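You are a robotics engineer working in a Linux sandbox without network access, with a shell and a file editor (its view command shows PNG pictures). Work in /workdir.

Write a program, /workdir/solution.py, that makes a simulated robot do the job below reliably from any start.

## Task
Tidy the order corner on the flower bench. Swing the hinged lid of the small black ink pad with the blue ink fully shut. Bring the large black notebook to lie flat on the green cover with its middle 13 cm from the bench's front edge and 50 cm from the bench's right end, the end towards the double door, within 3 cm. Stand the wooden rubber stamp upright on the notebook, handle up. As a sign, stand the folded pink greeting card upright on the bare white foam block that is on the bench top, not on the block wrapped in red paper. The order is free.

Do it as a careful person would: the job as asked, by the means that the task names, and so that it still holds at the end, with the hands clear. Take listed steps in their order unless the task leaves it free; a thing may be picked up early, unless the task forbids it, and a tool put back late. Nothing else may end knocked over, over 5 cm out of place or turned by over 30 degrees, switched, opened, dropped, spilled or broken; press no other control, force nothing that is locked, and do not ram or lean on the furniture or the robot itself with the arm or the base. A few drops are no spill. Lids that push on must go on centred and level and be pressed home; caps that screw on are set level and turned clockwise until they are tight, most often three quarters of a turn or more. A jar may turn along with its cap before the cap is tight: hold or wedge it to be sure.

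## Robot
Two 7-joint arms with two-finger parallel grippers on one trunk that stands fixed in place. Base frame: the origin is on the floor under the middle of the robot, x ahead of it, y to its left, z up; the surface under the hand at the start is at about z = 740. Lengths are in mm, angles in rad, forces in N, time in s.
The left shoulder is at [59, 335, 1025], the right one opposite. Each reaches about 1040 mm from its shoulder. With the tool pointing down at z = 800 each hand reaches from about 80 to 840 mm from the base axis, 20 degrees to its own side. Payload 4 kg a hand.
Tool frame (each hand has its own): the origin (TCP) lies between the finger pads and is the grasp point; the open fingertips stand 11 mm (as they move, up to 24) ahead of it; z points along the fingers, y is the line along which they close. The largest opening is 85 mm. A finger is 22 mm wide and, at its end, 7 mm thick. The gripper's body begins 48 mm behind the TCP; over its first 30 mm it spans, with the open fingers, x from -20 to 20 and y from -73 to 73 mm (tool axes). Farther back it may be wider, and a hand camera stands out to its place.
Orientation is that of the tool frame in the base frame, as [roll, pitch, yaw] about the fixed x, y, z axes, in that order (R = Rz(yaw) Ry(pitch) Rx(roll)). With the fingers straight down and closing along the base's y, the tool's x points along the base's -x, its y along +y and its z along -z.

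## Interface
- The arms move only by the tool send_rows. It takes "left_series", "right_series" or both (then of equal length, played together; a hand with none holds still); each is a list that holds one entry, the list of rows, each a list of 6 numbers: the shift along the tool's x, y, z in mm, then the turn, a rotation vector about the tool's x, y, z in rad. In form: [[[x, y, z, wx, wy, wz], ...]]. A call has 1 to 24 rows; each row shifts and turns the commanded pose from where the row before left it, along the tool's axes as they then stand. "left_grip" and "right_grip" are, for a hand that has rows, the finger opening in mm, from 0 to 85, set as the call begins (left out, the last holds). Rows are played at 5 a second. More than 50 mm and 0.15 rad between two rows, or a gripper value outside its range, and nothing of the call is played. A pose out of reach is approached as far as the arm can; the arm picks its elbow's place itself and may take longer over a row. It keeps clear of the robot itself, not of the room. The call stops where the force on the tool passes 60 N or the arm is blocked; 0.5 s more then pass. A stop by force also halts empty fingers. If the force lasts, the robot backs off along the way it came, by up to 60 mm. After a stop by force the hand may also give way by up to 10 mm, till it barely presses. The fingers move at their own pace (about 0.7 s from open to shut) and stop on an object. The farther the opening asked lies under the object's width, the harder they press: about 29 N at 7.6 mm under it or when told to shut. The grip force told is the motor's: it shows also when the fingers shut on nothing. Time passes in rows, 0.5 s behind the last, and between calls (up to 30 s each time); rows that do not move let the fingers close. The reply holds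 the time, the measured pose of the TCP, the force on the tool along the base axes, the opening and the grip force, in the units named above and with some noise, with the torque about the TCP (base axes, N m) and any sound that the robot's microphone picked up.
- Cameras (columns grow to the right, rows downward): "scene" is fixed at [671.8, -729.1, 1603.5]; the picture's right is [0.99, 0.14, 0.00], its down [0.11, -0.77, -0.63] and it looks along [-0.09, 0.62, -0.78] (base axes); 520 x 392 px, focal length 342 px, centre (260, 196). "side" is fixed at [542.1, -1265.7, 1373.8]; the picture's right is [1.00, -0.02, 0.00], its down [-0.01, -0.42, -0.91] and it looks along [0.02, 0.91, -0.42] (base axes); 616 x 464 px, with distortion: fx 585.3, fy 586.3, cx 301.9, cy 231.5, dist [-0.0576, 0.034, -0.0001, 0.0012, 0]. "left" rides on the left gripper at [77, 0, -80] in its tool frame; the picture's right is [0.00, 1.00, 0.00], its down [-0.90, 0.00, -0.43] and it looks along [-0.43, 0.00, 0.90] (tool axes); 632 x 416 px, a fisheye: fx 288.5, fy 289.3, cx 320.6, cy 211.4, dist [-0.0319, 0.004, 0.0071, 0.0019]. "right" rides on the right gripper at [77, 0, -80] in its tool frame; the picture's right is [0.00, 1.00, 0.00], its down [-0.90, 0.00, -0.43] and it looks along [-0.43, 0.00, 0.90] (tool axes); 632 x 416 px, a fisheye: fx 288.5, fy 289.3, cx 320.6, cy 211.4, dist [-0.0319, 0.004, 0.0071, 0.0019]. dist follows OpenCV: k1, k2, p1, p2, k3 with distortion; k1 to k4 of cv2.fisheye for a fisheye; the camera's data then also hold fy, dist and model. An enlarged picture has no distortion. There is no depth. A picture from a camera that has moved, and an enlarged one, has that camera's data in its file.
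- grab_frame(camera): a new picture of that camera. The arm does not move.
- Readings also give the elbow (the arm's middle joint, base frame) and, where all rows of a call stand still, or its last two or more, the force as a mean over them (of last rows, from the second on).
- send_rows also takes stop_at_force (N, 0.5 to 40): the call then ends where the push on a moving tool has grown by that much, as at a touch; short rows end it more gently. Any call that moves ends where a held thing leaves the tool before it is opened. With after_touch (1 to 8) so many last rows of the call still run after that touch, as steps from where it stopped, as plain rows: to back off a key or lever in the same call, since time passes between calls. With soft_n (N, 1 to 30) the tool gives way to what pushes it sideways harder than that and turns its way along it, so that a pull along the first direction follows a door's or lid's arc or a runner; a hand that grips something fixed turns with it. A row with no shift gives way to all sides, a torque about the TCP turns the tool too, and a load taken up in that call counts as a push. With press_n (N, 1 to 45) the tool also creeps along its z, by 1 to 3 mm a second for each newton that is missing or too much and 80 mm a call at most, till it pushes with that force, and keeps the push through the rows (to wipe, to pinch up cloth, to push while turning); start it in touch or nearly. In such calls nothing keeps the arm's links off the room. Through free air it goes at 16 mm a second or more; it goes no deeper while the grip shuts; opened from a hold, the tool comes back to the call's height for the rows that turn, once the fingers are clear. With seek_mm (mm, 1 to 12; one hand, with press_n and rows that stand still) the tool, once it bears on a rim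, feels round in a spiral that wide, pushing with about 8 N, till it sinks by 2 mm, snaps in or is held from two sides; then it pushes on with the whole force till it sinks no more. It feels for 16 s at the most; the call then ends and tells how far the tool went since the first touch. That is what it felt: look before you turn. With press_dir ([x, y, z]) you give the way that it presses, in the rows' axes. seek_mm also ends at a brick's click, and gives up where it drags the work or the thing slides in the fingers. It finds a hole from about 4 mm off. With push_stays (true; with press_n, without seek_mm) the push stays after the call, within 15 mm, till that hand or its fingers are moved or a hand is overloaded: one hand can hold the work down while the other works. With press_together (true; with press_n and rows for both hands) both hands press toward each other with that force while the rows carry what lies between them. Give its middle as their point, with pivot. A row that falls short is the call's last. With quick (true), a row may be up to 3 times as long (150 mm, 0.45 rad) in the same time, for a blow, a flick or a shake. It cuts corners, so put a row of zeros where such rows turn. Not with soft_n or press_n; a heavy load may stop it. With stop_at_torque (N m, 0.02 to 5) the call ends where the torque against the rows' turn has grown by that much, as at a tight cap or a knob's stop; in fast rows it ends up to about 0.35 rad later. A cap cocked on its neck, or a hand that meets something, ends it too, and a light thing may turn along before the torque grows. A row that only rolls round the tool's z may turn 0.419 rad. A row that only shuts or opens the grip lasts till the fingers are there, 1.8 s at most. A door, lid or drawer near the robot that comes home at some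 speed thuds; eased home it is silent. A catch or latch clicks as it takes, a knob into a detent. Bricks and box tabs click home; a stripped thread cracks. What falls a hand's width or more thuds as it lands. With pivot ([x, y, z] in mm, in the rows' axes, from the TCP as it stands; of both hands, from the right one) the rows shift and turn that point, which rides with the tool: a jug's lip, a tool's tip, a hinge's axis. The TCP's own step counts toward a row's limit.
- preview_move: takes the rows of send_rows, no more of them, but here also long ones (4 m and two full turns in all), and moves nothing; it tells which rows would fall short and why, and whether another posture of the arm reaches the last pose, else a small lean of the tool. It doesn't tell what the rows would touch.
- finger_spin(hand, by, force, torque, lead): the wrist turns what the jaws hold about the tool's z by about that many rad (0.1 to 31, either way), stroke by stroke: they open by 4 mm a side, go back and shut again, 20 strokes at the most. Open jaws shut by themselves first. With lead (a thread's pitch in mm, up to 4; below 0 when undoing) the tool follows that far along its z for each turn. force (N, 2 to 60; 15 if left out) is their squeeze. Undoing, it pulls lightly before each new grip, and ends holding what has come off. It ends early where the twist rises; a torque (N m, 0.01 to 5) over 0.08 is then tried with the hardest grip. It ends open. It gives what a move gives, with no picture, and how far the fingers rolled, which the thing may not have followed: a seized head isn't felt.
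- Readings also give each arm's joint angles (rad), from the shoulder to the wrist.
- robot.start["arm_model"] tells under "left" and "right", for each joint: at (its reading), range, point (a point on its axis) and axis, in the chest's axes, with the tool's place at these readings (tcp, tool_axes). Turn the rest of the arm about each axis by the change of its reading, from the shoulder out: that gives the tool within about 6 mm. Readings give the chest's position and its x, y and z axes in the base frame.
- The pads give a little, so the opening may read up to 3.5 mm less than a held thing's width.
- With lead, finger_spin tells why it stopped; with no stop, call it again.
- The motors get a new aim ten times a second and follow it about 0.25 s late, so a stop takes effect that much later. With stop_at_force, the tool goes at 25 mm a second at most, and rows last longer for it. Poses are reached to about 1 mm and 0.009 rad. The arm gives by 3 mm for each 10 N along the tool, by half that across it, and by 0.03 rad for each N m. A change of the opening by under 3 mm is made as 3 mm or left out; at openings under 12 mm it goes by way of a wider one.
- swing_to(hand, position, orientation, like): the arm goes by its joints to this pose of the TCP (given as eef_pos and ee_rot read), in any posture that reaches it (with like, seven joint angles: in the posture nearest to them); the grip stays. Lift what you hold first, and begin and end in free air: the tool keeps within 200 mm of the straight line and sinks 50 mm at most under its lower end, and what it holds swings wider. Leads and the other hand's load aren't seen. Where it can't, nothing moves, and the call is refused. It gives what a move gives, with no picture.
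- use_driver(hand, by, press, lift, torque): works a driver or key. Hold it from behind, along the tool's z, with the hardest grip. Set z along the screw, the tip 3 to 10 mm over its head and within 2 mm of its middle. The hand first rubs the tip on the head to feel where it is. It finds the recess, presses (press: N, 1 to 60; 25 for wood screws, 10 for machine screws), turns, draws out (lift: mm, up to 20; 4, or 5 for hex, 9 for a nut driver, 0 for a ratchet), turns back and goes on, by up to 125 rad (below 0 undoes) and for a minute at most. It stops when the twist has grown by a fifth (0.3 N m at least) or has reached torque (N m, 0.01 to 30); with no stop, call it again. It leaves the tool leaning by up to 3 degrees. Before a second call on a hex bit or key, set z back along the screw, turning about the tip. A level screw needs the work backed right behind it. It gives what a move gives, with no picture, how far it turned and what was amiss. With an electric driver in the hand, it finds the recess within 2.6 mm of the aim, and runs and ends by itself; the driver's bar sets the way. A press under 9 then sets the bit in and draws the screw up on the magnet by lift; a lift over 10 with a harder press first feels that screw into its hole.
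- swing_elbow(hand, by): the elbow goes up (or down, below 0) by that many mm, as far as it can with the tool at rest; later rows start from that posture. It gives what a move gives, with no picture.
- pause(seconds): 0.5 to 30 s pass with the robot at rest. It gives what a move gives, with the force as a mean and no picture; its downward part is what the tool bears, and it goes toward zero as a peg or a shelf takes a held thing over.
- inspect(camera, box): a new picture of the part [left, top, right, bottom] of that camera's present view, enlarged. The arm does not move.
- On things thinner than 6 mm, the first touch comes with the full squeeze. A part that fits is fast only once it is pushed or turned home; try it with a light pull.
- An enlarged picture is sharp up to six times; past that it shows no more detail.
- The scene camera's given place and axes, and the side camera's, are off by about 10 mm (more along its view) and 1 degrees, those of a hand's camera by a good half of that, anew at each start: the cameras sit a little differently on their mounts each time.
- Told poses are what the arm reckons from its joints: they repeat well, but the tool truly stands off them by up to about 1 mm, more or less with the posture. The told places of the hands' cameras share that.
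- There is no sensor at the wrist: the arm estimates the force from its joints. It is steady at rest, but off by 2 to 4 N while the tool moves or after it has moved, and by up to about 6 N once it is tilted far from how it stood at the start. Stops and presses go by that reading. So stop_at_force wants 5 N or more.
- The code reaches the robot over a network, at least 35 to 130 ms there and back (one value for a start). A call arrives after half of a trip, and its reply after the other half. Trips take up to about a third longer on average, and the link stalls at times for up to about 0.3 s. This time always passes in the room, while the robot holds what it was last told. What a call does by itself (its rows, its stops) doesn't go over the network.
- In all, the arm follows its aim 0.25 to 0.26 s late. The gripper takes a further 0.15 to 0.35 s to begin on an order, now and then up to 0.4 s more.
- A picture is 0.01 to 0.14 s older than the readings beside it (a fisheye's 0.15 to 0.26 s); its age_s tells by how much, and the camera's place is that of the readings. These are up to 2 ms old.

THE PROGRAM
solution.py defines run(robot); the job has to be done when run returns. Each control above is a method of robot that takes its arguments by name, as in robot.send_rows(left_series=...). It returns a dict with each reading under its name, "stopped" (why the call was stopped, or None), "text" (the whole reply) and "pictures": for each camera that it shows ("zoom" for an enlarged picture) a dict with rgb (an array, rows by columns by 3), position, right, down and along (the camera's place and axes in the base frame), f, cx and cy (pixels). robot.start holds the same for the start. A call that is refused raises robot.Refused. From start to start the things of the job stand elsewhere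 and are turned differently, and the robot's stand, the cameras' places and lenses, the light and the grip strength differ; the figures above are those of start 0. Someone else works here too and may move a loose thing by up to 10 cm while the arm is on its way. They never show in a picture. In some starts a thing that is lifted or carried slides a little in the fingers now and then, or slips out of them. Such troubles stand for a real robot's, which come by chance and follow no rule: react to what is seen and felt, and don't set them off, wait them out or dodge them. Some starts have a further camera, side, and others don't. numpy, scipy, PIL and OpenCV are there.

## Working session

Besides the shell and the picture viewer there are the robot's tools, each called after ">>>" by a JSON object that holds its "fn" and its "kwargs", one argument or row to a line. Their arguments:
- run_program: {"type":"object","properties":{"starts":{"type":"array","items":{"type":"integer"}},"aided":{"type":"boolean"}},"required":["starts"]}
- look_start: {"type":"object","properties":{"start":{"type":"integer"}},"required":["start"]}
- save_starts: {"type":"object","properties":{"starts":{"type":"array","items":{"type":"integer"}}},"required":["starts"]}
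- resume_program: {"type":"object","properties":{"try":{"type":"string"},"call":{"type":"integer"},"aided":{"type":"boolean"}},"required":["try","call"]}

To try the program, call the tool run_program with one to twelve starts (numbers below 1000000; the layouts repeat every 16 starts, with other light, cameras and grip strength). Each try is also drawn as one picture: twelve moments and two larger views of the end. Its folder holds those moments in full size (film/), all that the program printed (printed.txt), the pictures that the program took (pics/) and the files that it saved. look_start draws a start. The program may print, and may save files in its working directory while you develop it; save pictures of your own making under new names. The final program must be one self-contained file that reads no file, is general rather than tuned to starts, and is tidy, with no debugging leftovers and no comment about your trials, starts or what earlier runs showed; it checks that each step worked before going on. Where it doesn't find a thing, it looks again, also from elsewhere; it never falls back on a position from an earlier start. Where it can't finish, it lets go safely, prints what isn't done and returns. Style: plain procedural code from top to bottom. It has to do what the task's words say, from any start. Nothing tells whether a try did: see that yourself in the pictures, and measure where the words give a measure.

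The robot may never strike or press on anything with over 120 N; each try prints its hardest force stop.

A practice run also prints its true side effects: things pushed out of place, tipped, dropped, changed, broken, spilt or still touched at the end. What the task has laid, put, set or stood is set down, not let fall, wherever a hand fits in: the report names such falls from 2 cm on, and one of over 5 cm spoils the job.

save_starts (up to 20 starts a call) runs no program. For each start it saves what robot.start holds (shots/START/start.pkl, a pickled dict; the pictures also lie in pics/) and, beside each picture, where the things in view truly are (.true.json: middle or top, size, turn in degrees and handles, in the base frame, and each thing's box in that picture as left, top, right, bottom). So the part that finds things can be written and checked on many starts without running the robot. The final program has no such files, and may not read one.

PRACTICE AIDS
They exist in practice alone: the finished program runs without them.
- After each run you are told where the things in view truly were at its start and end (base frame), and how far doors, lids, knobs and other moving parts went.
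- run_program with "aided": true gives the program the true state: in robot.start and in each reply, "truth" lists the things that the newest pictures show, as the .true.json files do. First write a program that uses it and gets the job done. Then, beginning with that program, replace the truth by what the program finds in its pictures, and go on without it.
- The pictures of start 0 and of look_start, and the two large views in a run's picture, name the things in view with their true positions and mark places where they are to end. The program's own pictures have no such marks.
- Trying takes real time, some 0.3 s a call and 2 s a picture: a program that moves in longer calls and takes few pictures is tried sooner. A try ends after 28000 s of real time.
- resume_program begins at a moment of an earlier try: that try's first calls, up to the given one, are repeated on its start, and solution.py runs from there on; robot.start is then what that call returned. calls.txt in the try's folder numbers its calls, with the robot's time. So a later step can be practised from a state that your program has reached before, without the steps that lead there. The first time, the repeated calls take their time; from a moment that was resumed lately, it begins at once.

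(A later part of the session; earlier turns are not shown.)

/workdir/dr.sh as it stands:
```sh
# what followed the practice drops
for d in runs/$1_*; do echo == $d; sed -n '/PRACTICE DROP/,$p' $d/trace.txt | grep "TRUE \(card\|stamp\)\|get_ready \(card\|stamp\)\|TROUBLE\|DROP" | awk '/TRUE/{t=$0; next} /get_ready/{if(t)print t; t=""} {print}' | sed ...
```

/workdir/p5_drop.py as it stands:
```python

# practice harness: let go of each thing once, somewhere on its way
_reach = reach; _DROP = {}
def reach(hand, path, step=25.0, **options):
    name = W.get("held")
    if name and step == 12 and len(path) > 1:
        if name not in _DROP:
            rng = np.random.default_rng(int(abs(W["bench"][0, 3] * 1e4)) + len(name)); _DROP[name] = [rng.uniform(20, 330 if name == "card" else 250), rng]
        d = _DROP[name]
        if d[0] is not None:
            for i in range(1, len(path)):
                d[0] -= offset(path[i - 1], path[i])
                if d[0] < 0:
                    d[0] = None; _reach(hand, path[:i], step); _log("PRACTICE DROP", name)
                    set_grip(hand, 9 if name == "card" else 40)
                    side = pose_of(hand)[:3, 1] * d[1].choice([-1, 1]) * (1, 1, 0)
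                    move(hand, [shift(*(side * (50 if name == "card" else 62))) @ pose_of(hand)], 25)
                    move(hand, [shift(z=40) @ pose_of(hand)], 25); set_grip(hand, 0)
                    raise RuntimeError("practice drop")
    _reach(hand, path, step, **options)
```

>>> {"fn": "run_program", "kwargs": {
  "starts": [103,104,106,111,112,113,114,115],
  "aided": true
}}

```text
start 103: the program ran to its end; ended at 552 s after 316 calls; force stops 0; side effects: none; picture: runs/014_start103/film.png
truly, at the start (base frame, mm): ink pad lid middle [586.0, -260.0, 788.0], turned to 110.2 degrees (shut 0.0, open 150.0); notebook middle [536.0, 139.0, 746.0], turned -60.0 degrees; green bench cover top [462.0, -74.0, 740.0], turned -90.0 degrees; rubber stamp middle [516.0, -481.0, 779.0], turned 51.0 degrees; greeting card middle [501.0, 558.0, 814.0], turned -60.0 degrees; foam block middle [809.0, 276.0, 763.0], turned -54.0 degrees; ink pad middle [530.0, -260.0, 747.0], turned 0.0 degrees; gold wrapping sheet middle [737.0, -373.0, 747.0], its own corners [[649.0, -301.0, 750.0], [665.0, -462.0, 740.0], [824.0, -448.0, 740.0], [810.0, -284.0, 740.0]], 100% lying open; black paper offcut middle [757.0, -197.0, 744.0], its own corners [[683.0, -140.0, 756.0], [700.0, -255.0, 751.0], [825.0, -279.0, 741.0], [819.0, -115.0, 740.0]], 100% lying open; short maroon offcut middle [786.0, -209.0, 742.0], its own corners [[745.0, -181.0, 742.0], [730.0, -256.0, 748.0], [841.0, -284.0, 741.0], [828.0, -115.0, 740.0]], 100% lying open
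truly, at the end (base frame, mm): ink pad lid middle [529.0, -260.0, 760.0], turned to -0.0 degrees (shut 0.0, open 150.0); notebook middle [462.0, -23.0, 746.0], turned -50.0 degrees; green bench cover top [462.0, -74.0, 740.0], turned -90.0 degrees; rubber stamp middle [465.0, -22.0, 792.0], turned 40.0 degrees; greeting card middle [828.0, 256.0, 860.0], turned -140.0 degrees; foam block middle [821.0, 267.0, 763.0], turned -53.0 degrees; ink pad middle [530.0, -260.0, 747.0], turned 0.0 degrees
truly, parts that move: ink pad lid turns from 0 (shut) to 150 (open) degrees: 110.2 at the start, -0 to 110.2 on the way, -0 at the end
stand_card: practice drop
lay_notebook: the notebook is not where it was
stand_stamp: practice drop
All done.
t=552 calls=316 pictures=108

start 104: the program ran to its end; ended at 561 s after 320 calls; force stops 0; side effects: none; picture: runs/014_start104/film.png
truly, at the start (base frame, mm): ink pad lid middle [636.0, -310.0, 788.0], turned to 110.2 degrees (shut 0.0, open 150.0); notebook middle [532.0, 135.0, 746.0], turned -60.0 degrees; green bench cover top [512.0, -124.0, 740.0], turned -90.0 degrees; rubber stamp middle [434.0, -259.0, 779.0], turned -112.0 degrees; greeting card middle [468.0, 384.0, 814.0], turned 103.0 degrees; foam block middle [859.0, 226.0, 763.0], turned -54.0 degrees; ink pad middle [580.0, -310.0, 747.0], turned 0.0 degrees; tool drawer middle [575.0, -248.0, 617.0], slid to 0.0 (shut 0.0, open 300.0); black paper offcut middle [807.0, -247.0, 744.0], its own corners [[733.0, -190.0, 756.0], [750.0, -305.0, 751.0], [875.0, -329.0, 741.0], [869.0, -165.0, 740.0]], 100% lying open; gold wrapping sheet middle [787.0, -423.0, 747.0], its own corners [[699.0, -351.0, 750.0], [715.0, -512.0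, 740.0], [874.0, -498.0, 740.0], [860.0, -334.0, 740.0]], 100% lying open
truly, at the end (base frame, mm): ink pad lid middle [579.0, -310.0, 760.0], turned to -0.0 degrees (shut 0.0, open 150.0); notebook middle [512.0, -81.0, 746.0], turned -33.0 degrees; green bench cover top [512.0, -124.0, 740.0], turned -90.0 degrees; rubber stamp middle [513.0, -79.0, 792.0], turned -138.0 degrees; greeting card middle [850.0, 223.0, 860.0], turned 122.0 degrees; foam block middle [860.0, 226.0, 763.0], turned -54.0 degrees; ink pad middle [580.0, -310.0, 747.0], turned 0.0 degrees
truly, parts that move: ink pad lid turns from 0 (shut) to 150 (open) degrees: 110.2 at the start, -0 to 110.2 on the way, -0 at the end; tool drawer slides from 0 (shut) to 300 (open) mm: 0 at the start, 0 to 0 on the way, 0 at the end; ribbon drawer slides from 0 (shut) to 300 (open) mm: 0 at the start, 0 to 0 on the way, 0 at the end
stand_card: practice drop
stand_stamp: practice drop
All done.
t=560 calls=320 pictures=105

start 106: the program ran to its end; ended at 656 s after 386 calls; force stops 0; side effects: none; picture: runs/014_start106/film.png
truly, at the start (base frame, mm): ink pad lid middle [636.0, -260.0, 788.0], turned to 110.2 degrees (shut 0.0, open 150.0); notebook middle [475.0, 61.0, 746.0], turned -60.0 degrees; green bench cover top [512.0, -74.0, 740.0], turned -90.0 degrees; rubber stamp middle [424.0, -213.0, 779.0], turned -156.0 degrees; greeting card middle [558.0, 470.0, 814.0], turned 115.0 degrees; foam block middle [859.0, 276.0, 763.0], turned -54.0 degrees; ink pad middle [580.0, -260.0, 747.0], turned 0.0 degrees; tool drawer middle [575.0, -198.0, 617.0], slid to 0.0 (shut 0.0, open 300.0); gold wrapping sheet middle [787.0, -373.0, 747.0], its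 own corners [[699.0, -301.0, 750.0], [715.0, -462.0, 740.0], [874.0, -448.0, 740.0], [860.0, -284.0, 740.0]], 100% lying open
truly, at the end (base frame, mm): ink pad lid middle [579.0, -260.0, 760.0], turned to -0.0 degrees (shut 0.0, open 150.0); notebook middle [511.0, -27.0, 746.0], turned -60.0 degrees; green bench cover top [512.0, -74.0, 740.0], turned -90.0 degrees; rubber stamp middle [510.0, -29.0, 792.0], turned 148.0 degrees; greeting card middle [858.0, 262.0, 860.0], turned -176.0 degrees; foam block middle [859.0, 276.0, 763.0], turned -54.0 degrees; ink pad middle [579.0, -260.0, 747.0], turned 0.0 degrees
truly, parts that move: ink pad lid turns from 0 (shut) to 150 (open) degrees: 110.2 at the start, -0 to 110.2 on the way, -0 at the end; tool drawer slides from 0 (shut) to 300 (open) mm: 0 at the start, 0 to 0 on the way, 0 at the end; ribbon drawer slides from 0 (shut) to 300 (open) mm: 0 at the start, 0 to 0 on the way, 0 at the end
stand_card: practice drop
stand_stamp: practice drop
All done.
t=656 calls=386 pictures=130

start 111: the program ran to its end; ended at 558 s after 317 calls; force stops 0; side effects: none; picture: runs/014_start111/film.png
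truly, at the start (base frame, mm): ink pad lid middle [636.0, -310.0, 788.0], turned to 110.2 degrees (shut 0.0, open 150.0); notebook middle [553.0, 106.0, 746.0], turned -60.0 degrees; green bench cover top [512.0, -124.0, 740.0], turned -90.0 degrees; rubber stamp middle [550.0, -439.0, 779.0], turned -156.0 degrees; greeting card middle [432.0, 324.0, 814.0], turned -62.0 degrees; foam block middle [859.0, 226.0, 763.0], turned -54.0 degrees; ink pad middle [580.0, -310.0, 747.0], turned 0.0 degrees
truly, at the end (base frame, mm): ink pad lid middle [579.0, -311.0, 760.0], turned to -0.0 degrees (shut 0.0, open 150.0); notebook middle [510.0, -74.0, 746.0], turned -48.0 degrees; green bench cover top [512.0, -124.0, 740.0], turned -90.0 degrees; rubber stamp middle [511.0, -75.0, 792.0], turned -148.0 degrees; greeting card middle [863.0, 212.0, 860.0], turned -175.0 degrees; foam block middle [861.0, 225.0, 763.0], turned -53.0 degrees; ink pad middle [580.0, -311.0, 747.0], turned 0.0 degrees
truly, parts that move: ink pad lid turns from 0 (shut) to 150 (open) degrees: 110.2 at the start, -0 to 110.2 on the way, -0 at the end; tool drawer slides from 0 (shut) to 300 (open) mm: 0 at the start, 0 to 0 on the way, 0 at the end; ribbon drawer slides from 0 (shut) to 300 (open) mm: 0 at the start, 0 to 0 on the way, 0 at the end
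stand_card: practice drop
stand_stamp: practice drop
All done.
t=558 calls=317 pictures=104

start 112: the program ran to its end; ended at 622 s after 349 calls; force stops 0; side effects: ink pad was pushed out of place; picture: runs/014_start112/film.png
truly, at the start (base frame, mm): ink pad lid middle [636.0, -260.0, 788.0], turned to 110.2 degrees (shut 0.0, open 150.0); notebook middle [485.0, 197.0, 746.0], turned -60.0 degrees; green bench cover top [512.0, -74.0, 740.0], turned -90.0 degrees; rubber stamp middle [636.0, -507.0, 779.0], turned -19.0 degrees; greeting card middle [633.0, 514.0, 814.0], turned 17.0 degrees; foam block middle [859.0, 276.0, 763.0], turned -54.0 degrees; ink pad middle [580.0, -260.0, 747.0], turned 0.0 degrees
truly, at the end (base frame, mm): ink pad lid middle [583.0, -192.0, 760.0], turned to -0.0 degrees (shut 0.0, open 150.0); notebook middle [517.0, -24.0, 746.0], turned -38.0 degrees; green bench cover top [512.0, -74.0, 740.0], turned -90.0 degrees; rubber stamp middle [517.0, -31.0, 792.0], turned 54.0 degrees; greeting card middle [849.0, 269.0, 860.0], turned 137.0 degrees; foam block middle [860.0, 276.0, 763.0], turned -54.0 degrees; ink pad middle [584.0, -192.0, 747.0], turned -27.0 degrees
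truly, parts that move: ink pad lid turns from 0 (shut) to 150 (open) degrees: 110.2 at the start, -0 to 110.2 on the way, -0 at the end; tool drawer slides from 0 (shut) to 300 (open) mm: 0 at the start, 0 to 0 on the way, 0 at the end
stand_card: practice drop
lay_notebook: the notebook is not where it was
stand_stamp: practice drop
stand_stamp: the stamp is not where it was
All done.
t=622 calls=349 pictures=115

start 113: the program ran to its end; ended at 471 s after 285 calls; force stops 0; side effects: none; picture: runs/014_start113/film.png
truly, at the start (base frame, mm): ink pad lid middle [636.0, -260.0, 788.0], turned to 110.2 degrees (shut 0.0, open 150.0); notebook middle [515.0, 41.0, 746.0], turned -60.0 degrees; green bench cover top [512.0, -74.0, 740.0], turned -90.0 degrees; rubber stamp middle [416.0, -221.0, 779.0], turned -23.0 degrees; greeting card middle [458.0, 361.0, 814.0], turned -50.0 degrees; foam block middle [859.0, 276.0, 763.0], turned -54.0 degrees; ink pad middle [580.0, -260.0, 747.0], turned 0.0 degrees; ribbon drawer middle [575.0, 345.0, 617.0], slid to 0.0 (shut 0.0, open 300.0)
truly, at the end (base frame, mm): ink pad lid middle [579.0, -260.0, 760.0], turned to -0.0 degrees (shut 0.0, open 150.0); notebook middle [513.0, -25.0, 746.0], turned -55.0 degrees; green bench cover top [512.0, -74.0, 740.0], turned -90.0 degrees; rubber stamp middle [513.0, -26.0, 792.0], turned -51.0 degrees; greeting card middle [863.0, 267.0, 860.0], turned -178.0 degrees; foam block middle [860.0, 276.0, 763.0], turned -53.0 degrees; ink pad middle [579.0, -260.0, 747.0], turned 0.0 degrees
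truly, parts that move: ink pad lid turns from 0 (shut) to 150 (open) degrees: 110.2 at the start, -0 to 110.2 on the way, -0 at the end; ribbon drawer slides from 0 (shut) to 300 (open) mm: 0 at the start, 0 to 0 on the way, 0 at the end; tool drawer slides from 0 (shut) to 300 (open) mm: 0 at the start, 0 to 0 on the way, 0 at the end
stand_card: practice drop
stand_stamp: practice drop
All done.
t=471 calls=285 pictures=97

start 114: the program ran to its end; ended at 526 s after 298 calls; force stops 0; side effects: none; picture: runs/014_start114/film.png
truly, at the start (base frame, mm): ink pad lid middle [586.0, -310.0, 788.0], turned to 110.2 degrees (shut 0.0, open 150.0); notebook middle [437.0, 53.0, 746.0], turned -60.0 degrees; green bench cover top [462.0, -124.0, 740.0], turned -90.0 degrees; rubber stamp middle [482.0, -516.0, 779.0], turned -144.0 degrees; greeting card middle [484.0, 317.0, 814.0], turned -163.0 degrees; foam block middle [809.0, 226.0, 763.0], turned -54.0 degrees; ink pad middle [530.0, -310.0, 747.0], turned 0.0 degrees; bright blossom spray middle [885.0, 119.0, 766.0], turned -90.0 degrees; gold wrapping sheet middle [737.0, -423.0, 747.0], its own corners [[649.0, -351.0, 750.0], [665.0, -512.0, 740.0], [824.0, -498.0, 740.0], [810.0, -334.0, 740.0]], 100% lying open; black paper offcut middle [757.0, -247.0, 744.0], its own corners [[683.0, -190.0, 756.0], [700.0, -305.0, 751.0], [825.0, -329.0, 741.0], [819.0, -165.0, 740.0]], 100% lying open
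truly, at the end (base frame, mm): ink pad lid middle [529.0, -310.0, 760.0], turned to -0.0 degrees (shut 0.0, open 150.0); notebook middle [458.0, -76.0, 746.0], turned -50.0 degrees; green bench cover top [462.0, -124.0, 740.0], turned -90.0 degrees; rubber stamp middle [463.0, -78.0, 792.0], turned -149.0 degrees; greeting card middle [804.0, 212.0, 860.0], turned 166.0 degrees; foam block middle [810.0, 226.0, 763.0], turned -54.0 degrees; ink pad middle [530.0, -310.0, 747.0], turned 0.0 degrees
truly, parts that move: ink pad lid turns from 0 (shut) to 150 (open) degrees: 110.2 at the start, -0 to 110.2 on the way, -0 at the end; tool drawer slides from 0 (shut) to 300 (open) mm: 0 at the start, 0 to 0 on the way, 0 at the end
stand_card: practice drop
stand_stamp: practice drop
All done.
t=526 calls=298 pictures=101

start 115: the program ran to its end; ended at 602 s after 350 calls; force stops 0; side effects: none; picture: runs/014_start115/film.png
truly, at the start (base frame, mm): ink pad lid middle [686.0, -310.0, 788.0], turned to 110.2 degrees (shut 0.0, open 150.0); notebook middle [532.0, 20.0, 746.0], turned -60.0 degrees; green bench cover top [562.0, -124.0, 740.0], turned -90.0 degrees; rubber stamp middle [707.0, -517.0, 779.0], turned 144.0 degrees; greeting card middle [616.0, 432.0, 814.0], turned 148.0 degrees; foam block middle [909.0, 226.0, 763.0], turned -54.0 degrees; ink pad middle [630.0, -310.0, 747.0], turned 0.0 degrees
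truly, at the end (base frame, mm): ink pad lid middle [629.0, -310.0, 760.0], turned to -0.0 degrees (shut 0.0, open 150.0); notebook middle [563.0, -73.0, 746.0], turned -62.0 degrees; green bench cover top [562.0, -124.0, 740.0], turned -90.0 degrees; rubber stamp middle [564.0, -76.0, 792.0], turned 162.0 degrees; greeting card middle [902.0, 215.0, 860.0], turned 157.0 degrees; foam block middle [909.0, 226.0, 763.0], turned -54.0 degrees; ink pad middle [630.0, -310.0, 747.0], turned 0.0 degrees
truly, parts that move: ink pad lid turns from 0 (shut) to 150 (open) degrees: 110.2 at the start, -0 to 110.2 on the way, -0 at the end; tool drawer slides from 0 (shut) to 300 (open) mm: 0 at the start, 0 to 0 on the way, 0 at the end; ribbon drawer slides from 0 (shut) to 300 (open) mm: 0 at the start, 0 to 0 on the way, 0 at the end
stand_card: practice drop
stand_stamp: practice drop
stand_stamp: the stamp is not where it was
stand_stamp: the stamp is not where it was
All done.
t=602 calls=350 pictures=112
```

```bash
cd /workdir; sh dr.sh 014 9; grep -B3 -A1 "TRUE pad" runs/014_start112/trace.txt | tail -n +6 | sed -e 's/  */ /g' | cut -c1-130; grep -B4 "TRUE foam" runs/014_start103/trace.txt | tail -n +5| sed -e 's/  */ /g' | cut -c1-130
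```

```text
== runs/014_start103
TRUE card [734.0, 342.0, 822.0, -111.0, 9.0] 
GR card left hold [ 28. -23. 123.] goal (811.8 281.5 786.0 h-124 l0) [2.7s]
!!!! TROUBLE the notebook is not where it was like 1.00
TRUE card [829.0, 256.0, 860.0, -140.0, 1.0] 
GR stamp right hold [ 0. 0. 54.] goal (462.2 -24.9 753.0 h60 l0) [4.5s]
TRUE stamp [552.0, -454.0, 756.0, 52.0, 89.0] 
GR stamp right hold [ 0. 12. 65.] goal (462.7 -24.4 753.0 h41 l0) 
== runs/014_start104
TRUE card [706.0, 281.0, 824.0, 109.0, 0.0] 
GR card left hold [ 28. 23. 123.] goal (862.9 225.0 786.0 h137 l0) [2.2s]
TRUE card [850.0, 223.0, 860.0, 122.0, 0.0] 
GR stamp right hold [ 0. 0. 54.] goal (513.8 -82.6 753.0 h79 l0) [3.6s]
TRUE stamp [493.0, -252.0, 756.0, -107.0, 89.0] 
GR stamp right hold [ 0. 12. 65.] goal (514.8 -82.1 753.0 h44 l0) 
== runs/014_start106
TRUE card [694.0, 514.0, 768.0, 117.0, 90.0] 
GR card left hold [30. 25. 28.] goal (677.1 406.2 753.9 h-150 l90) 
TRUE card [637.0, 471.0, 768.0, -151.0, 90.0] 
GR card left hold [ 30. 25. 116.] goal (863.0 278.0 786.0 h-161 l0) [1.7s]
TRUE card [858.0, 262.0, 860.0, -176.0, 0.0] 
GR stamp right hold [ 0. 0. 54.] goal (512.2 -28.5 753.0 h39 l0) [4.4s]
TRUE stamp [547.0, -105.0, 762.0, -142.0, 104.0] 
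GR stamp left hold [ 0. 12. 56.] goal (523.8 189.0 768.8 h-60 l102) 
TRUE stamp [494.0, 170.0, 756.0, 121.0, 89.0] 
== runs/014_start111
TRUE card [804.0, 199.0, 860.0, -145.0, 0.0] 
GR card left hold [ 28. -23. 123.] goal (865.5 224.7 786.0 h-159 l0) [2.0s]
TRUE card [863.0, 212.0, 860.0, -175.0, 0.0] 
GR stamp right hold [ 0. 0. 54.] goal (515.2 -72.3 753.0 h-143 l0) [4.3s]
TRUE stamp [557.0, -247.0, 769.0, -153.0, 64.0] 
GR stamp right hold [ 0. 11. 68.] goal (510.7 -79.3 753.0 h34 l0) 
== runs/014_start112
TRUE card [663.0, 499.0, 814.0, 106.0, 0.0] 
GR card left hold [ 26. 22. 124.] goal (862.5 275.9 786.0 h152 l0) 
!!!! TROUBLE the notebook is not where it was like 0.99
TRUE card [849.0, 269.0, 860.0, 137.0, 0.0] 
GR stamp right hold [ 0. 0. 54.] goal (517.8 -26.0 753.0 h-8 l0) [3.6s]
TRUE stamp [597.0, -464.0, 756.0, -19.0, 89.0] 
GR stamp right hold [ 0. 8. 71.] goal (518.3 -25.5 753.0 h32 l0) [2.1s]
!!!! TROUBLE the stamp is not where it was like 0.99
GR stamp right hold [ 0. 12. 65.] goal (517.3 -25.5 753.0 h51 l0) [2.0s]
== runs/014_start113
TRUE card [520.0, 324.0, 768.0, -94.0, 90.0] 
GR card left hold [ 30. 25. 110.] goal (864.2 276.6 786.0 h-164 l0) [1.8s]
TRUE card [863.0, 267.0, 860.0, -178.0, 0.0] 
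GR stamp right hold [ 0. 0. 54.] goal (514.6 -27.0 753.0 h164 l0) [3.3s]
TRUE stamp [518.0, -1.0, 769.0, -18.0, 89.0] 
GR stamp left hold [ 0. 8. 71.] goal (514.6 -27.5 753.0 h132 l0) [2.2s]
== runs/014_start114
TRUE card [704.0, 379.0, 775.0, 172.0, 95.0] 
GR card left hold [ 30. 25. 108.] goal (812.7 225.2 786.0 h-179 l0) [1.6s]
TRUE card [804.0, 212.0, 860.0, 166.0, 0.0] 
GR stamp right hold [ 0. 0. 54.] goal (458.1 -79.6 753.0 h26 l0) [4.0s]
TRUE stamp [444.0, -257.0, 756.0, -138.0, 89.0] 
GR stamp right hold [ 0. 12. 65.] goal (458.6 -78.6 753.0 h-148 l0) [2.1s]
== runs/014_start115
TRUE card [661.0, 380.0, 814.0, 147.0, 0.0] 
GR card left hold [ 28. -23. 121.] goal (912.4 225.0 786.0 h173 l0) [2.5s]
TRUE card [903.0, 215.0, 859.0, 157.0, 1.0] 
GR stamp right hold [ 0. 0. 54.] goal (563.4 -75.4 753.0 h-44 l0) [3.0s]
TRUE stamp [679.0, -438.0, 779.0, 147.0, 0.0] 
GR stamp right hold [ 0. 0. 54.] goal (563.9 -74.9 753.0 h-29 l0) [4.1s]
!!!! TROUBLE the stamp is not where it was like 0.74
GR stamp right hold [ 0. 0. 54.] goal (563.9 -75.9 753.0 h-19 l0) [4.0s]
!!!! TROUBLE the stamp is not where it was like 0.70
--
 540.6 #300 hold_now stamp [96, 97] 0.84 (596.8 -383.4 813.1 h-15 l92) slid [ 14.5 -0.5 -25.5] 10.8deg 
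 546.1 #301 TRUE lid [580.0, -221.0, 760.0, 0.0, 0.0] 
 546.1 #301 TRUE stamp [567.0, -296.0, 796.0, 12.0, 60.0] 
 546.1 #301 TRUE pad [581.0, -222.0, 747.0, -12.0, 0.0] 
 546.1 #301 send_rows right 21 {} [564.9, -308.8, 817.0] F [0.7, 0.1, 2.3] gap 31.5 
 546.1 #303 hold_now stamp [98, 99] 0.89 (568.3 -263.3 800.7 h5 l64) slid [0. 0.2 2.5] 1.1deg 
 551.3 #304 TRUE lid [583.0, -192.0, 760.0, 0.0, 0.0] 
 551.3 #304 TRUE stamp [547.0, -170.0, 808.0, 35.0, 27.0] 
 551.3 #304 TRUE pad [584.0, -192.0, 747.0, -27.0, 0.0] 
 551.3 #304 send_rows right 19 {} [543.6, -171.3, 832.6] F [0.4, 0.4, -2.7] gap 31.5 
 0.0 #1 TRUE foam [809.0, 276.0, 763.0, -54.0, 0.0] 
--
 236.0 #126 still_there card [44, 45] True [0.83, 0.74] (733.4 350.3 740.0 h-98 l0) 
 238.7 #127 send_rows left 8 {'stop_at_force': 8} [708.0, 325.5, 862.9] F [1.3, 0.2, -2.1] gap 20.1 
 238.7 #129 still_there card [46, 47] True [0.81, 0.69] (733.4 350.8 740.0 h-99 l0) 
 241.1 #130 TRUE card [743.0, 335.0, 825.0, -115.0, 1.0] 
 241.1 #130 TRUE foam [821.0, 267.0, 763.0, -53.0, 0.0] 
--
 257.7 #140 TRUE card [827.0, 257.0, 868.0, -140.0, 1.0] 
 257.7 #140 send_rows left 7 {'stop_at_force': 6} [793.8, 264.3, 907.7] F [-1.1, -0.2, -2.8] gap 1.2 
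 257.7 #142 hold_now card [54, 55] 0.97 (823.0 271.4 795.1 h-125 l0) slid [-0. -0. 0.] 0.0deg 
 260.3 #143 TRUE card [830.0, 257.0, 858.0, -140.0, 1.0] 
 260.3 #143 TRUE foam [821.0, 267.0, 761.0, -53.0, 0.0] 
 260.3 #143 send_rows left 7 {'stop_at_force': 6} [795.7, 264.5, 897.1] F [-0.2, -0.7, -1.0] gap 1.2 
 262.3 #144 TRUE card [829.0, 256.0, 860.0, -140.0, 1.0] 
 262.3 #144 TRUE foam [821.0, 267.0, 763.0, -53.0, 0.0] 
```

```bash
cd /workdir && wc -l p1_base.py p2_see.py p3_jobs.py p4_dev.py p5_drop.py && cat mk.sh && cat p1_base.py
```

```text
  380 p1_base.py
  406 p2_see.py
  514 p3_jobs.py
   64 p4_dev.py
   20 p5_drop.py
 1384 total
cd /workdir
if [ "$1" = final ]; then cat p1_base.py p2_see.py p3_jobs.py > solution.py; else cat p1_base.py p2_see.py p3_jobs.py p4_dev.py > solution.py; fi
python3 -m pyflakes solution.py 2>/dev/null | grep -v redefinition; python3 -c "import ast;ast.parse(open('solution.py').read())"; wc -l solution.py
"""Tidy the order corner of the flower bench.

The hand cameras are first calibrated on the bench cover. Each thing is then found by fitting
its outline to the pictures, looked at again just before it is touched, and checked afterwards.
Poses are 4 x 4 matrices in the base frame; lengths are in mm and forces in N.
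"""
import cv2
import numpy as np
from scipy.optimize import least_squares
from scipy.spatial.transform import Rotation

HANDS = ("left", "right")
TABLE = 740.0                       # height of the bench top
BENCH_LENGTH, BENCH_DEPTH = 1205.0, 850.0
COVER_LENGTH, COVER_DEPTH = 905.0, 335.0    # from the right end and from the front edge
COVER_COLOUR = np.array([0.745, 1.0, 0.71])
NOTEBOOK_PLACE = (130.0, 500.0)     # from the front edge and from the right end
TIP = 24.0                          # shut fingertips ahead of the TCP
CARD_WIDTH, CARD_HEIGHT, CARD_HALF_ANGLE = 105.0, 148.0, 16.0
SPINE = -CARD_WIDTH / 2 * np.cos(np.radians(CARD_HALF_ANGLE))
HINGE = (37.0, 0.0, 14.0)           # in the ink pad's frame
LID_SWEEP = [(50, 52), (-22, 50), (-37, 42), (-47, 28), (-52, 16)]  # fingertips behind and above the hinge
SIZE = {"card": (102.0, 58.0, CARD_HEIGHT), "stamp": (62.0, 32.0, 78.0), "notebook": (150.0, 210.0, 13.0),
        "foam": (120.0, 133.0, 46.0), "pad": (72.0, 110.0, 22.0), "ink": (62.0, 100.0, 14.0)}
OPENING = {"card": 20.0, "stamp": 60.0, "notebook": 0.0, "pad": 0.0}
HOLD = {"card": (0.5, 3.0), "stamp": (24.0, 36.0)}      # finger gaps of a good grip
CARRY_HEIGHT = {"card": 28.0, "stamp": 20.0}           # above what they pass over
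SAFE_HEIGHT = TABLE + CARD_HEIGHT + 27
GOOD_FIT = 0.75

W = {}      # the robot, its latest readings and all that has been measured


# ---------------------------------------------------------------- poses

def shift(x=0.0, y=0.0, z=0.0):
    pose = np.eye(4)
    pose[:3, 3] = x, y, z
    return pose


def spin(vector):
    pose = np.eye(4)
    pose[:3, :3] = cv2.Rodrigues(np.asarray(vector, float))[0]
    return pose


def turn(axis, degrees):
    return spin(np.eye(3)["xyz".index(axis)] * np.radians(degrees))


def apply(pose, points):
    return np.asarray(points, float) @ np.swapaxes(pose[..., :3, :3], -1, -2) + (
        pose[..., None, :3, 3] if pose.ndim > 2 else pose[:3, 3])


def pointing(heading, tilt=0.0, roll=0.0):
    """Fingers down, leaning towards the heading; roll 0 has the camera behind them, 180 ahead."""
    return turn("z", heading) @ turn("y", 180 - tilt) @ turn("z", roll)


def turn_between(a, b):
    return Rotation.from_matrix(a[:3, :3].T @ b[:3, :3]).as_rotvec()


def apart(a, b):
    """The distance and the angle in degrees between two poses."""
    return np.linalg.norm(a[:3, 3] - b[:3, 3]), np.degrees(np.linalg.norm(turn_between(a, b)))


def offset(a, b):
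    """The level distance between two poses."""
    return np.linalg.norm((a - b)[:2, 3])


def line(a, b, count):
    """Evenly spaced poses that lead from a to b."""
    vector = turn_between(a, b)
    return [shift(*(s * (b[:3, 3] - a[:3, 3]))) @ a @ spin(s * vector) for s in np.arange(1, count + 1) / count]


def heading_of(pose):
    return np.degrees(np.arctan2(pose[1, 0], pose[0, 0]))


def lean_of(pose):
    return np.degrees(np.arccos(np.clip(pose[2, 2], -1, 1)))


def fallen(pose):
    return lean_of(pose) > 20


def on_bench(points):
    """Points as distances from the bench's front edge and right end, and height above its top."""
    return apply(np.linalg.inv(W["bench"]), points)


def middle(name, pose):
    return apply(pose, (0, 0, SIZE[name][2] / 2))


# ---------------------------------------------------------------- arm model and clearances

def arm_model(start, hand):
    model = start["arm_model"][hand]
    chest = shift(*start["chest position"])
    chest[:3, :3] = Rotation.from_matrix(np.transpose(start["chest axes"])).as_matrix()
    tool = shift(*model["tcp"])
    tool[:3, :3] = Rotation.from_matrix(np.transpose(model["tool_axes"])).as_matrix()
    axes = np.array(model["axis"]) @ chest[:3, :3].T
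    return {"at": np.array(model["at"]), "range": np.array(model["range"]), "point": apply(chest, model["point"]),
            "axis": axes / np.linalg.norm(axes, axis=1, keepdims=True), "tool": chest @ tool}


def forward(hand, joints):
    """Tool poses, joint places and joint axes for rows of joint angles."""
    arm = W["arm"][hand]
    pose = np.tile(np.eye(4), (len(joints), 1, 1))
    step = pose.copy()
    places, axes = np.zeros((2, len(joints), 7, 3))
    for i, (point, axis) in enumerate(zip(arm["point"], arm["axis"])):
        places[:, i], axes[:, i] = pose[:, :3, :3] @ point + pose[:, :3, 3], pose[:, :3, :3] @ axis
        cross = np.cross(np.eye(3), axis)
        angle = (joints[:, i] - arm["at"][i])[:, None, None]
        step[:, :3, :3] = np.eye(3) + np.sin(angle) * cross + (1 - np.cos(angle)) * (cross @ cross)
        step[:, :3, 3] = point - step[:, :3, :3] @ point
        pose = pose @ step
    return pose @ arm["tool"], places, axes


def solve(hand, joints, targets, rounds):
    """Reach the targets by the least joint motion, as the arm does. Gives angles and the miss."""
    for i in range(rounds + 1):
        pose, places, axes = forward(hand, joints)
        twist = Rotation.from_matrix(targets[:, :3, :3] @ np.swapaxes(pose[:, :3, :3], 1, 2)).as_rotvec()
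        error = np.hstack([(targets[:, :3, 3] - pose[:, :3, 3]) / 1000, twist])
        if i == rounds:
            return joints, np.linalg.norm(error, axis=1)
        columns = np.concatenate([np.cross(axes, pose[:, None, :3, 3] - places) / 1000, axes], axis=2)
        normal = np.swapaxes(columns, 1, 2) @ columns + 1e-4 * np.eye(6)
        change = (columns @ np.linalg.solve(normal, error[..., None]))[..., 0]
        joints = joints + change / np.maximum(1, np.abs(change).max(axis=1, keepdims=True) / 0.4)


def joint_margin(hand, joints):
    """How far the joints are from their ends; a nearly straight elbow counts as an end."""
    low, high = W["arm"][hand]["range"].T
    return np.minimum(np.minimum(joints - low, high - joints).min(axis=-1), joints[..., 3] - 0.25)


def postures(hand, targets):
    """Elbow-up postures that reach the targets, and for each the index of its target."""
    seeds = np.array([[-0.4 * swivel, 0.6, swivel, 1.4, 0.0, bend, roll]
                      for swivel in (-0.5, 0.2) for bend in (1.1, -0.7) for roll in (-1.6, 1.6)])
    index = np.repeat(np.arange(len(targets)), len(seeds))
    joints, miss = solve(hand, np.tile(seeds, (len(targets), 1)), targets[index], 25)
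    joints = (joints + np.pi) % (2 * np.pi) - np.pi
    good = (miss < 1e-3) & (joint_margin(hand, joints) > 0.1) & (np.abs(joints[:, [0, 2]]).max(axis=1) < 1.7)
    _, first = np.unique(np.column_stack([index, np.round(joints / 0.4)])[good], axis=0, return_index=True)
    return index[good][first], joints[good][first]


def hand_balls(gap):
    """Balls (x, y, z, radius) that cover the hand in its own frame; the first ten are the fingers."""
    tip = TIP - 13 * (gap / 85) ** 2
    fingers = [(x, side * (gap / 2 + y), z, radius) for side in (-1, 1) for x, y, z, radius in
               [(-7.5, 3.5, tip - 3.5, 3.5), (7.5, 3.5, tip - 3.5, 3.5), (0, 3.5, tip - 14, 11),
                (0, 5, tip - 32, 12), (0, 16, tip - 56, 20)]]
    body = [(0, side * (32 + gap / 5), -66, 24) for side in (-1, 1)] + [
        (0, 0, -72, 26), (0, 0, -115, 42), (0, 0, -160, 42), (0, 0, -210, 42), (0, 0, -260, 48),
        (82, 0, -95, 26), (58, 0, -115, 18), (58, -25, -150, 28), (58, 25, -150, 28), (-45, 0, -105, 30)]
    return np.array(fingers + body)


def arm_balls(hand, joints, gap):
    """Centres and radii of balls that cover the hand, forearm and upper arm."""
    pose, places, _ = forward(hand, joints)
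    balls = hand_balls(gap)
    links = [places[:, a] + s * (places[:, b] - places[:, a])
             for a, b in ((5, 3), (3, 1)) for s in (0, 0.2, 0.4, 0.6)]
    centres = np.concatenate([apply(pose, balls[:, :3]), np.stack(links, axis=1)], axis=1)
    return centres, np.r_[balls[:, 3], np.full(len(links), 55.0)]


def box_distance(points, pose, low, high):
    local = apply(np.linalg.inv(pose), points)
    outside = np.maximum(np.array(low) - local, local - np.array(high))
    return np.linalg.norm(np.maximum(outside, 0), axis=-1) + np.minimum(outside.max(axis=-1), 0)


def thing_box(name):
    x, y, z = SIZE[name]
    if name == "pad" and W["lid angle"]:
        return W["things"][name], (-x / 2, -y / 2, 0), (x / 2 + 40, y / 2, 90)
    return W["things"][name], (-x / 2, -y / 2, 0), (x / 2, y / 2, z)


def tray_box():
    return W["bench"], (COVER_DEPTH, 0, 0), (BENCH_DEPTH, COVER_LENGTH + 30, 16)


def room_boxes():
    """The walls, the tray with its paper, the flowers and the robot's own beam."""
    bench = W["bench"]
    return [(bench, (-900, BENCH_LENGTH, -900), (2000, 2000, 2000)),
            (bench, (BENCH_DEPTH, -900, -900), (2000, 2000, 2000)),
            tray_box(),
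            (bench, (470, 290, 0), (BENCH_DEPTH, 480, 55)),
            (bench, (490, 480, 0), (BENCH_DEPTH, 735, 100)),
            (bench, (585, 450, 0), (BENCH_DEPTH, COVER_LENGTH, 200)),
            (np.eye(4), (-150, -430, 0), (140, 430, 905))]


def clearance(hand, joints, gap, touched=None, held=None):
    """The arm's least distance from everything. Fingers at work may touch their thing and come close to others."""
    centres, radii = arm_balls(hand, joints, gap)
    fingers = np.arange(len(radii)) < 10
    room = box_distance(centres, W["bench"], (0, 0, -200), (BENCH_DEPTH, BENCH_LENGTH, 0))
    room = room + (10 * fingers if touched else 0)
    for box in room_boxes():
        room = np.minimum(room, box_distance(centres, *box))
    for name in W["things"]:
        if name != held:
            leeway = 1000 if name == touched else 6 if touched else 0
            room = np.minimum(room, box_distance(centres, *thing_box(name)) + leeway * fingers)
    other = other_hand(hand)
    others, other_radii = arm_balls(other, joints_of(other)[None], gap_of(other))
    for centre, radius in zip(others[0, 10:], other_radii[10:]):
        room = np.minimum(room, np.linalg.norm(centres - centre, axis=-1) - radius - 25)
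    for side in HANDS:
        column = np.linalg.norm(centres[:, :-8] - W["arm"][side]["point"][1] + (0, 0, 40), axis=-1) - 85
        room[:, :-8] = np.minimum(room[:, :-8], column)
    return (room - radii).min(axis=1)


def headroom(hand, joints, gap):
    """How far the arm is above the height that loose things reach, wherever they stand."""
    centres, radii = arm_balls(hand, joints, gap)
    return (centres[..., 2] - radii).min(axis=1) - TABLE - CARD_HEIGHT


def raised(pose):
    """The tool pose, lifted until the whole hand is at the safe height."""
    balls = hand_balls(0)
    return shift(z=max(0, SAFE_HEIGHT - (apply(pose, balls[:, :3])[:, 2] - balls[:, 3]).min())) @ pose


def follow(hand, joints, paths, gap, touched, held=None):
    """Play paths of tool poses on the model. Gives the end postures and a cost, infinite where one fails."""
    joints, margin, room = joints.copy(), joint_margin(hand, joints), np.full(len(joints), 200.0)
    for k in range(paths.shape[1]):
        live = np.flatnonzero((margin > 0.08) & (room > 6))
        if len(live):
            after, miss = solve(hand, joints[live], paths[live, k], 3)
            smooth = (miss < 2e-3) & (np.abs(after - joints[live]).max(axis=1) < 0.7)
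            margin[live] = np.minimum(margin[live], np.where(smooth, joint_margin(hand, after), -1))
            room[live] = np.minimum(room[live], clearance(hand, after, gap, touched, held))
            joints[live] = after
    cost = 0.4 / np.clip(margin, 0.01, 0.5) + 20 / np.clip(room, 1, 50)
    return joints, np.where((margin > 0.08) & (room > 6), cost, np.inf)


# ---------------------------------------------------------------- moving

def other_hand(hand):
    return HANDS[hand == "left"]


def joints_of(hand):
    return np.array(W["reading"][hand + "_joint angles"], float)


def gap_of(hand):
    return float(W["reading"][hand + "_finger_gap"])


def pose_of(hand):
    pose = shift(*W["reading"][hand + "_eef_pos"])
    pose[:3, :3] = Rotation.from_euler("xyz", W["reading"][hand + "_ee_rot"]).as_matrix()
    return pose


def call(control, **arguments):
    reply = getattr(W["robot"], control)(**arguments)
    W["reading"].update(reply)
    return reply


def require(condition, trouble):
    if not condition:
        raise RuntimeError(trouble)


def move(hand, path, step=25.0, **options):
    """Lead the tool through a list of poses and let it settle. Gives the reason if it was stopped."""
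    at, rows = pose_of(hand), []
    for goal in path:
        distance, angle = apart(at, goal)
        for pose in line(at, goal, int(max(distance / step, angle / 6)) + 1):
            rows.append([*map(float, apply(np.linalg.inv(at), pose[:3, 3])), *map(float, turn_between(at, pose))])
            at = pose
    rows += [[0.0] * 6] * 2
    for first in range(0, len(rows), 24):
        stopped = call("send_rows", **{hand + "_series": [rows[first:first + 24]]}, **options)["stopped"]
        if stopped:
            return stopped
    return None


def reach(hand, path, step=25.0, **options):
    """A move that has to arrive."""
    stopped = move(hand, path, step, **options)
    require(not stopped, f"the {hand} hand was stopped: {stopped}")
    distance, angle = apart(pose_of(hand), path[-1])
    require(distance < 15 and angle < 5, f"the {hand} hand fell short by {distance:.0f} mm and {angle:.0f} degrees")


def set_grip(hand, opening):
    call("send_rows", **{hand + "_series": [[[0.0] * 6] * 4], hand + "_grip": float(opening)})


def route(hand, goal):
    """A clear way through joint space to the goal posture, straight or by one posture between."""
    start, gap = joints_of(hand), gap_of(hand)
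    scatter = np.random.default_rng(0).normal(size=(90, 7)) * np.linspace(0, 0.6, 90)[:, None]
    between = (start + goal) / 2 + scatter
    between[1::2, :6] += (W["arm"][hand]["at"][:6] - (start + goal)[:6] / 2) * 0.7
    share = np.linspace(0, 1, 13)[None, :, None]
    ways = np.concatenate([start + share * (between[:, None] - start),
                           between[:, None] + share * (goal - between[:, None])], axis=1)
    room = np.minimum(clearance(hand, ways.reshape(-1, 7), gap),
                      headroom(hand, ways.reshape(-1, 7), gap) + 15).reshape(len(ways), -1)
    progress = np.linspace(0, 1, ways.shape[1])
    wanted = np.minimum(35, np.minimum(room[0, 0] - 3 + 150 * progress, room[0, -1] - 3 + 150 * (1 - progress)))
    lack = np.maximum(wanted - room, 0).max(axis=1)
    cost = np.linalg.norm(between - start, axis=1) + np.linalg.norm(goal - between, axis=1) + lack / 4
    cost[(lack > 20) | (room.min(axis=1) < min(5, room[0, 0] - 3)) | (joint_margin(hand, between) < 0.03)] = np.inf
    best = int(np.argmin(cost))
    return None if np.isinf(cost[best]) else [goal] if best == 0 else [between[best], goal]


def travel(hand, goals, costs):
    """Swing the empty hand to the cheapest posture that has a clear way. Gives that posture's index."""
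    costs = costs + 0.2 * (np.abs(goals - joints_of(hand)) * (1, 1, 1, 1, 0.5, 0.5, 0.25)).sum(axis=1)
    costs = costs + W["dice"].uniform(0, 0.3 * W["troubles"], len(costs))
    way = None
    for best in np.argsort(costs)[:min(20, np.isfinite(costs).sum())]:
        way = route(hand, goals[best])
        if way:
            break
    require(way, f"no clear way for the {hand} hand")
    for posture in way:
        start = joints_of(hand)
        legs = int(np.max(np.abs(posture - start) / (0.7, 0.7, 0.7, 0.7, 1.2, 1.2, 2.0))) + 1
        for leg in range(1, legs + 1):
            joints = start + (posture - start) * leg / legs
            pose = forward(hand, joints[None])[0][0]
            reply = call("swing_to", hand=hand, position=pose[:3, 3].tolist(), like=joints.tolist(),
                         orientation=Rotation.from_matrix(pose[:3, :3]).as_euler("xyz").tolist())
            require(not reply["stopped"], f"the {hand} hand was stopped: {reply['stopped']}")
    call("pause", seconds=0.5)
    return best


def place_hand(hand, poses, costs=0.0):
    """Bring the empty hand to one of these poses in free air."""
    poses = np.array(poses)
    index, joints = postures(hand, poses)
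    require(len(index), f"the {hand} hand does not reach there")
    room = np.minimum(clearance(hand, joints, gap_of(hand)), headroom(hand, joints, gap_of(hand)) + 15)
    costs = (costs + np.zeros(len(poses)))[index] + 0.2 / np.minimum(joint_margin(hand, joints), 0.5)
    travel(hand, joints, np.where(room > 30, costs + 60 / np.clip(room, 30, 90), np.inf))


def park(hand):
    """Put a hand high over its own side of the bench's front edge."""
    place = shift(390, 330 if hand == "left" else -400, 1090)
    if apart(pose_of(hand), place)[0] > 30:
        place_hand(hand, [place @ pointing(heading) for heading in range(0, 360, 45)])
```

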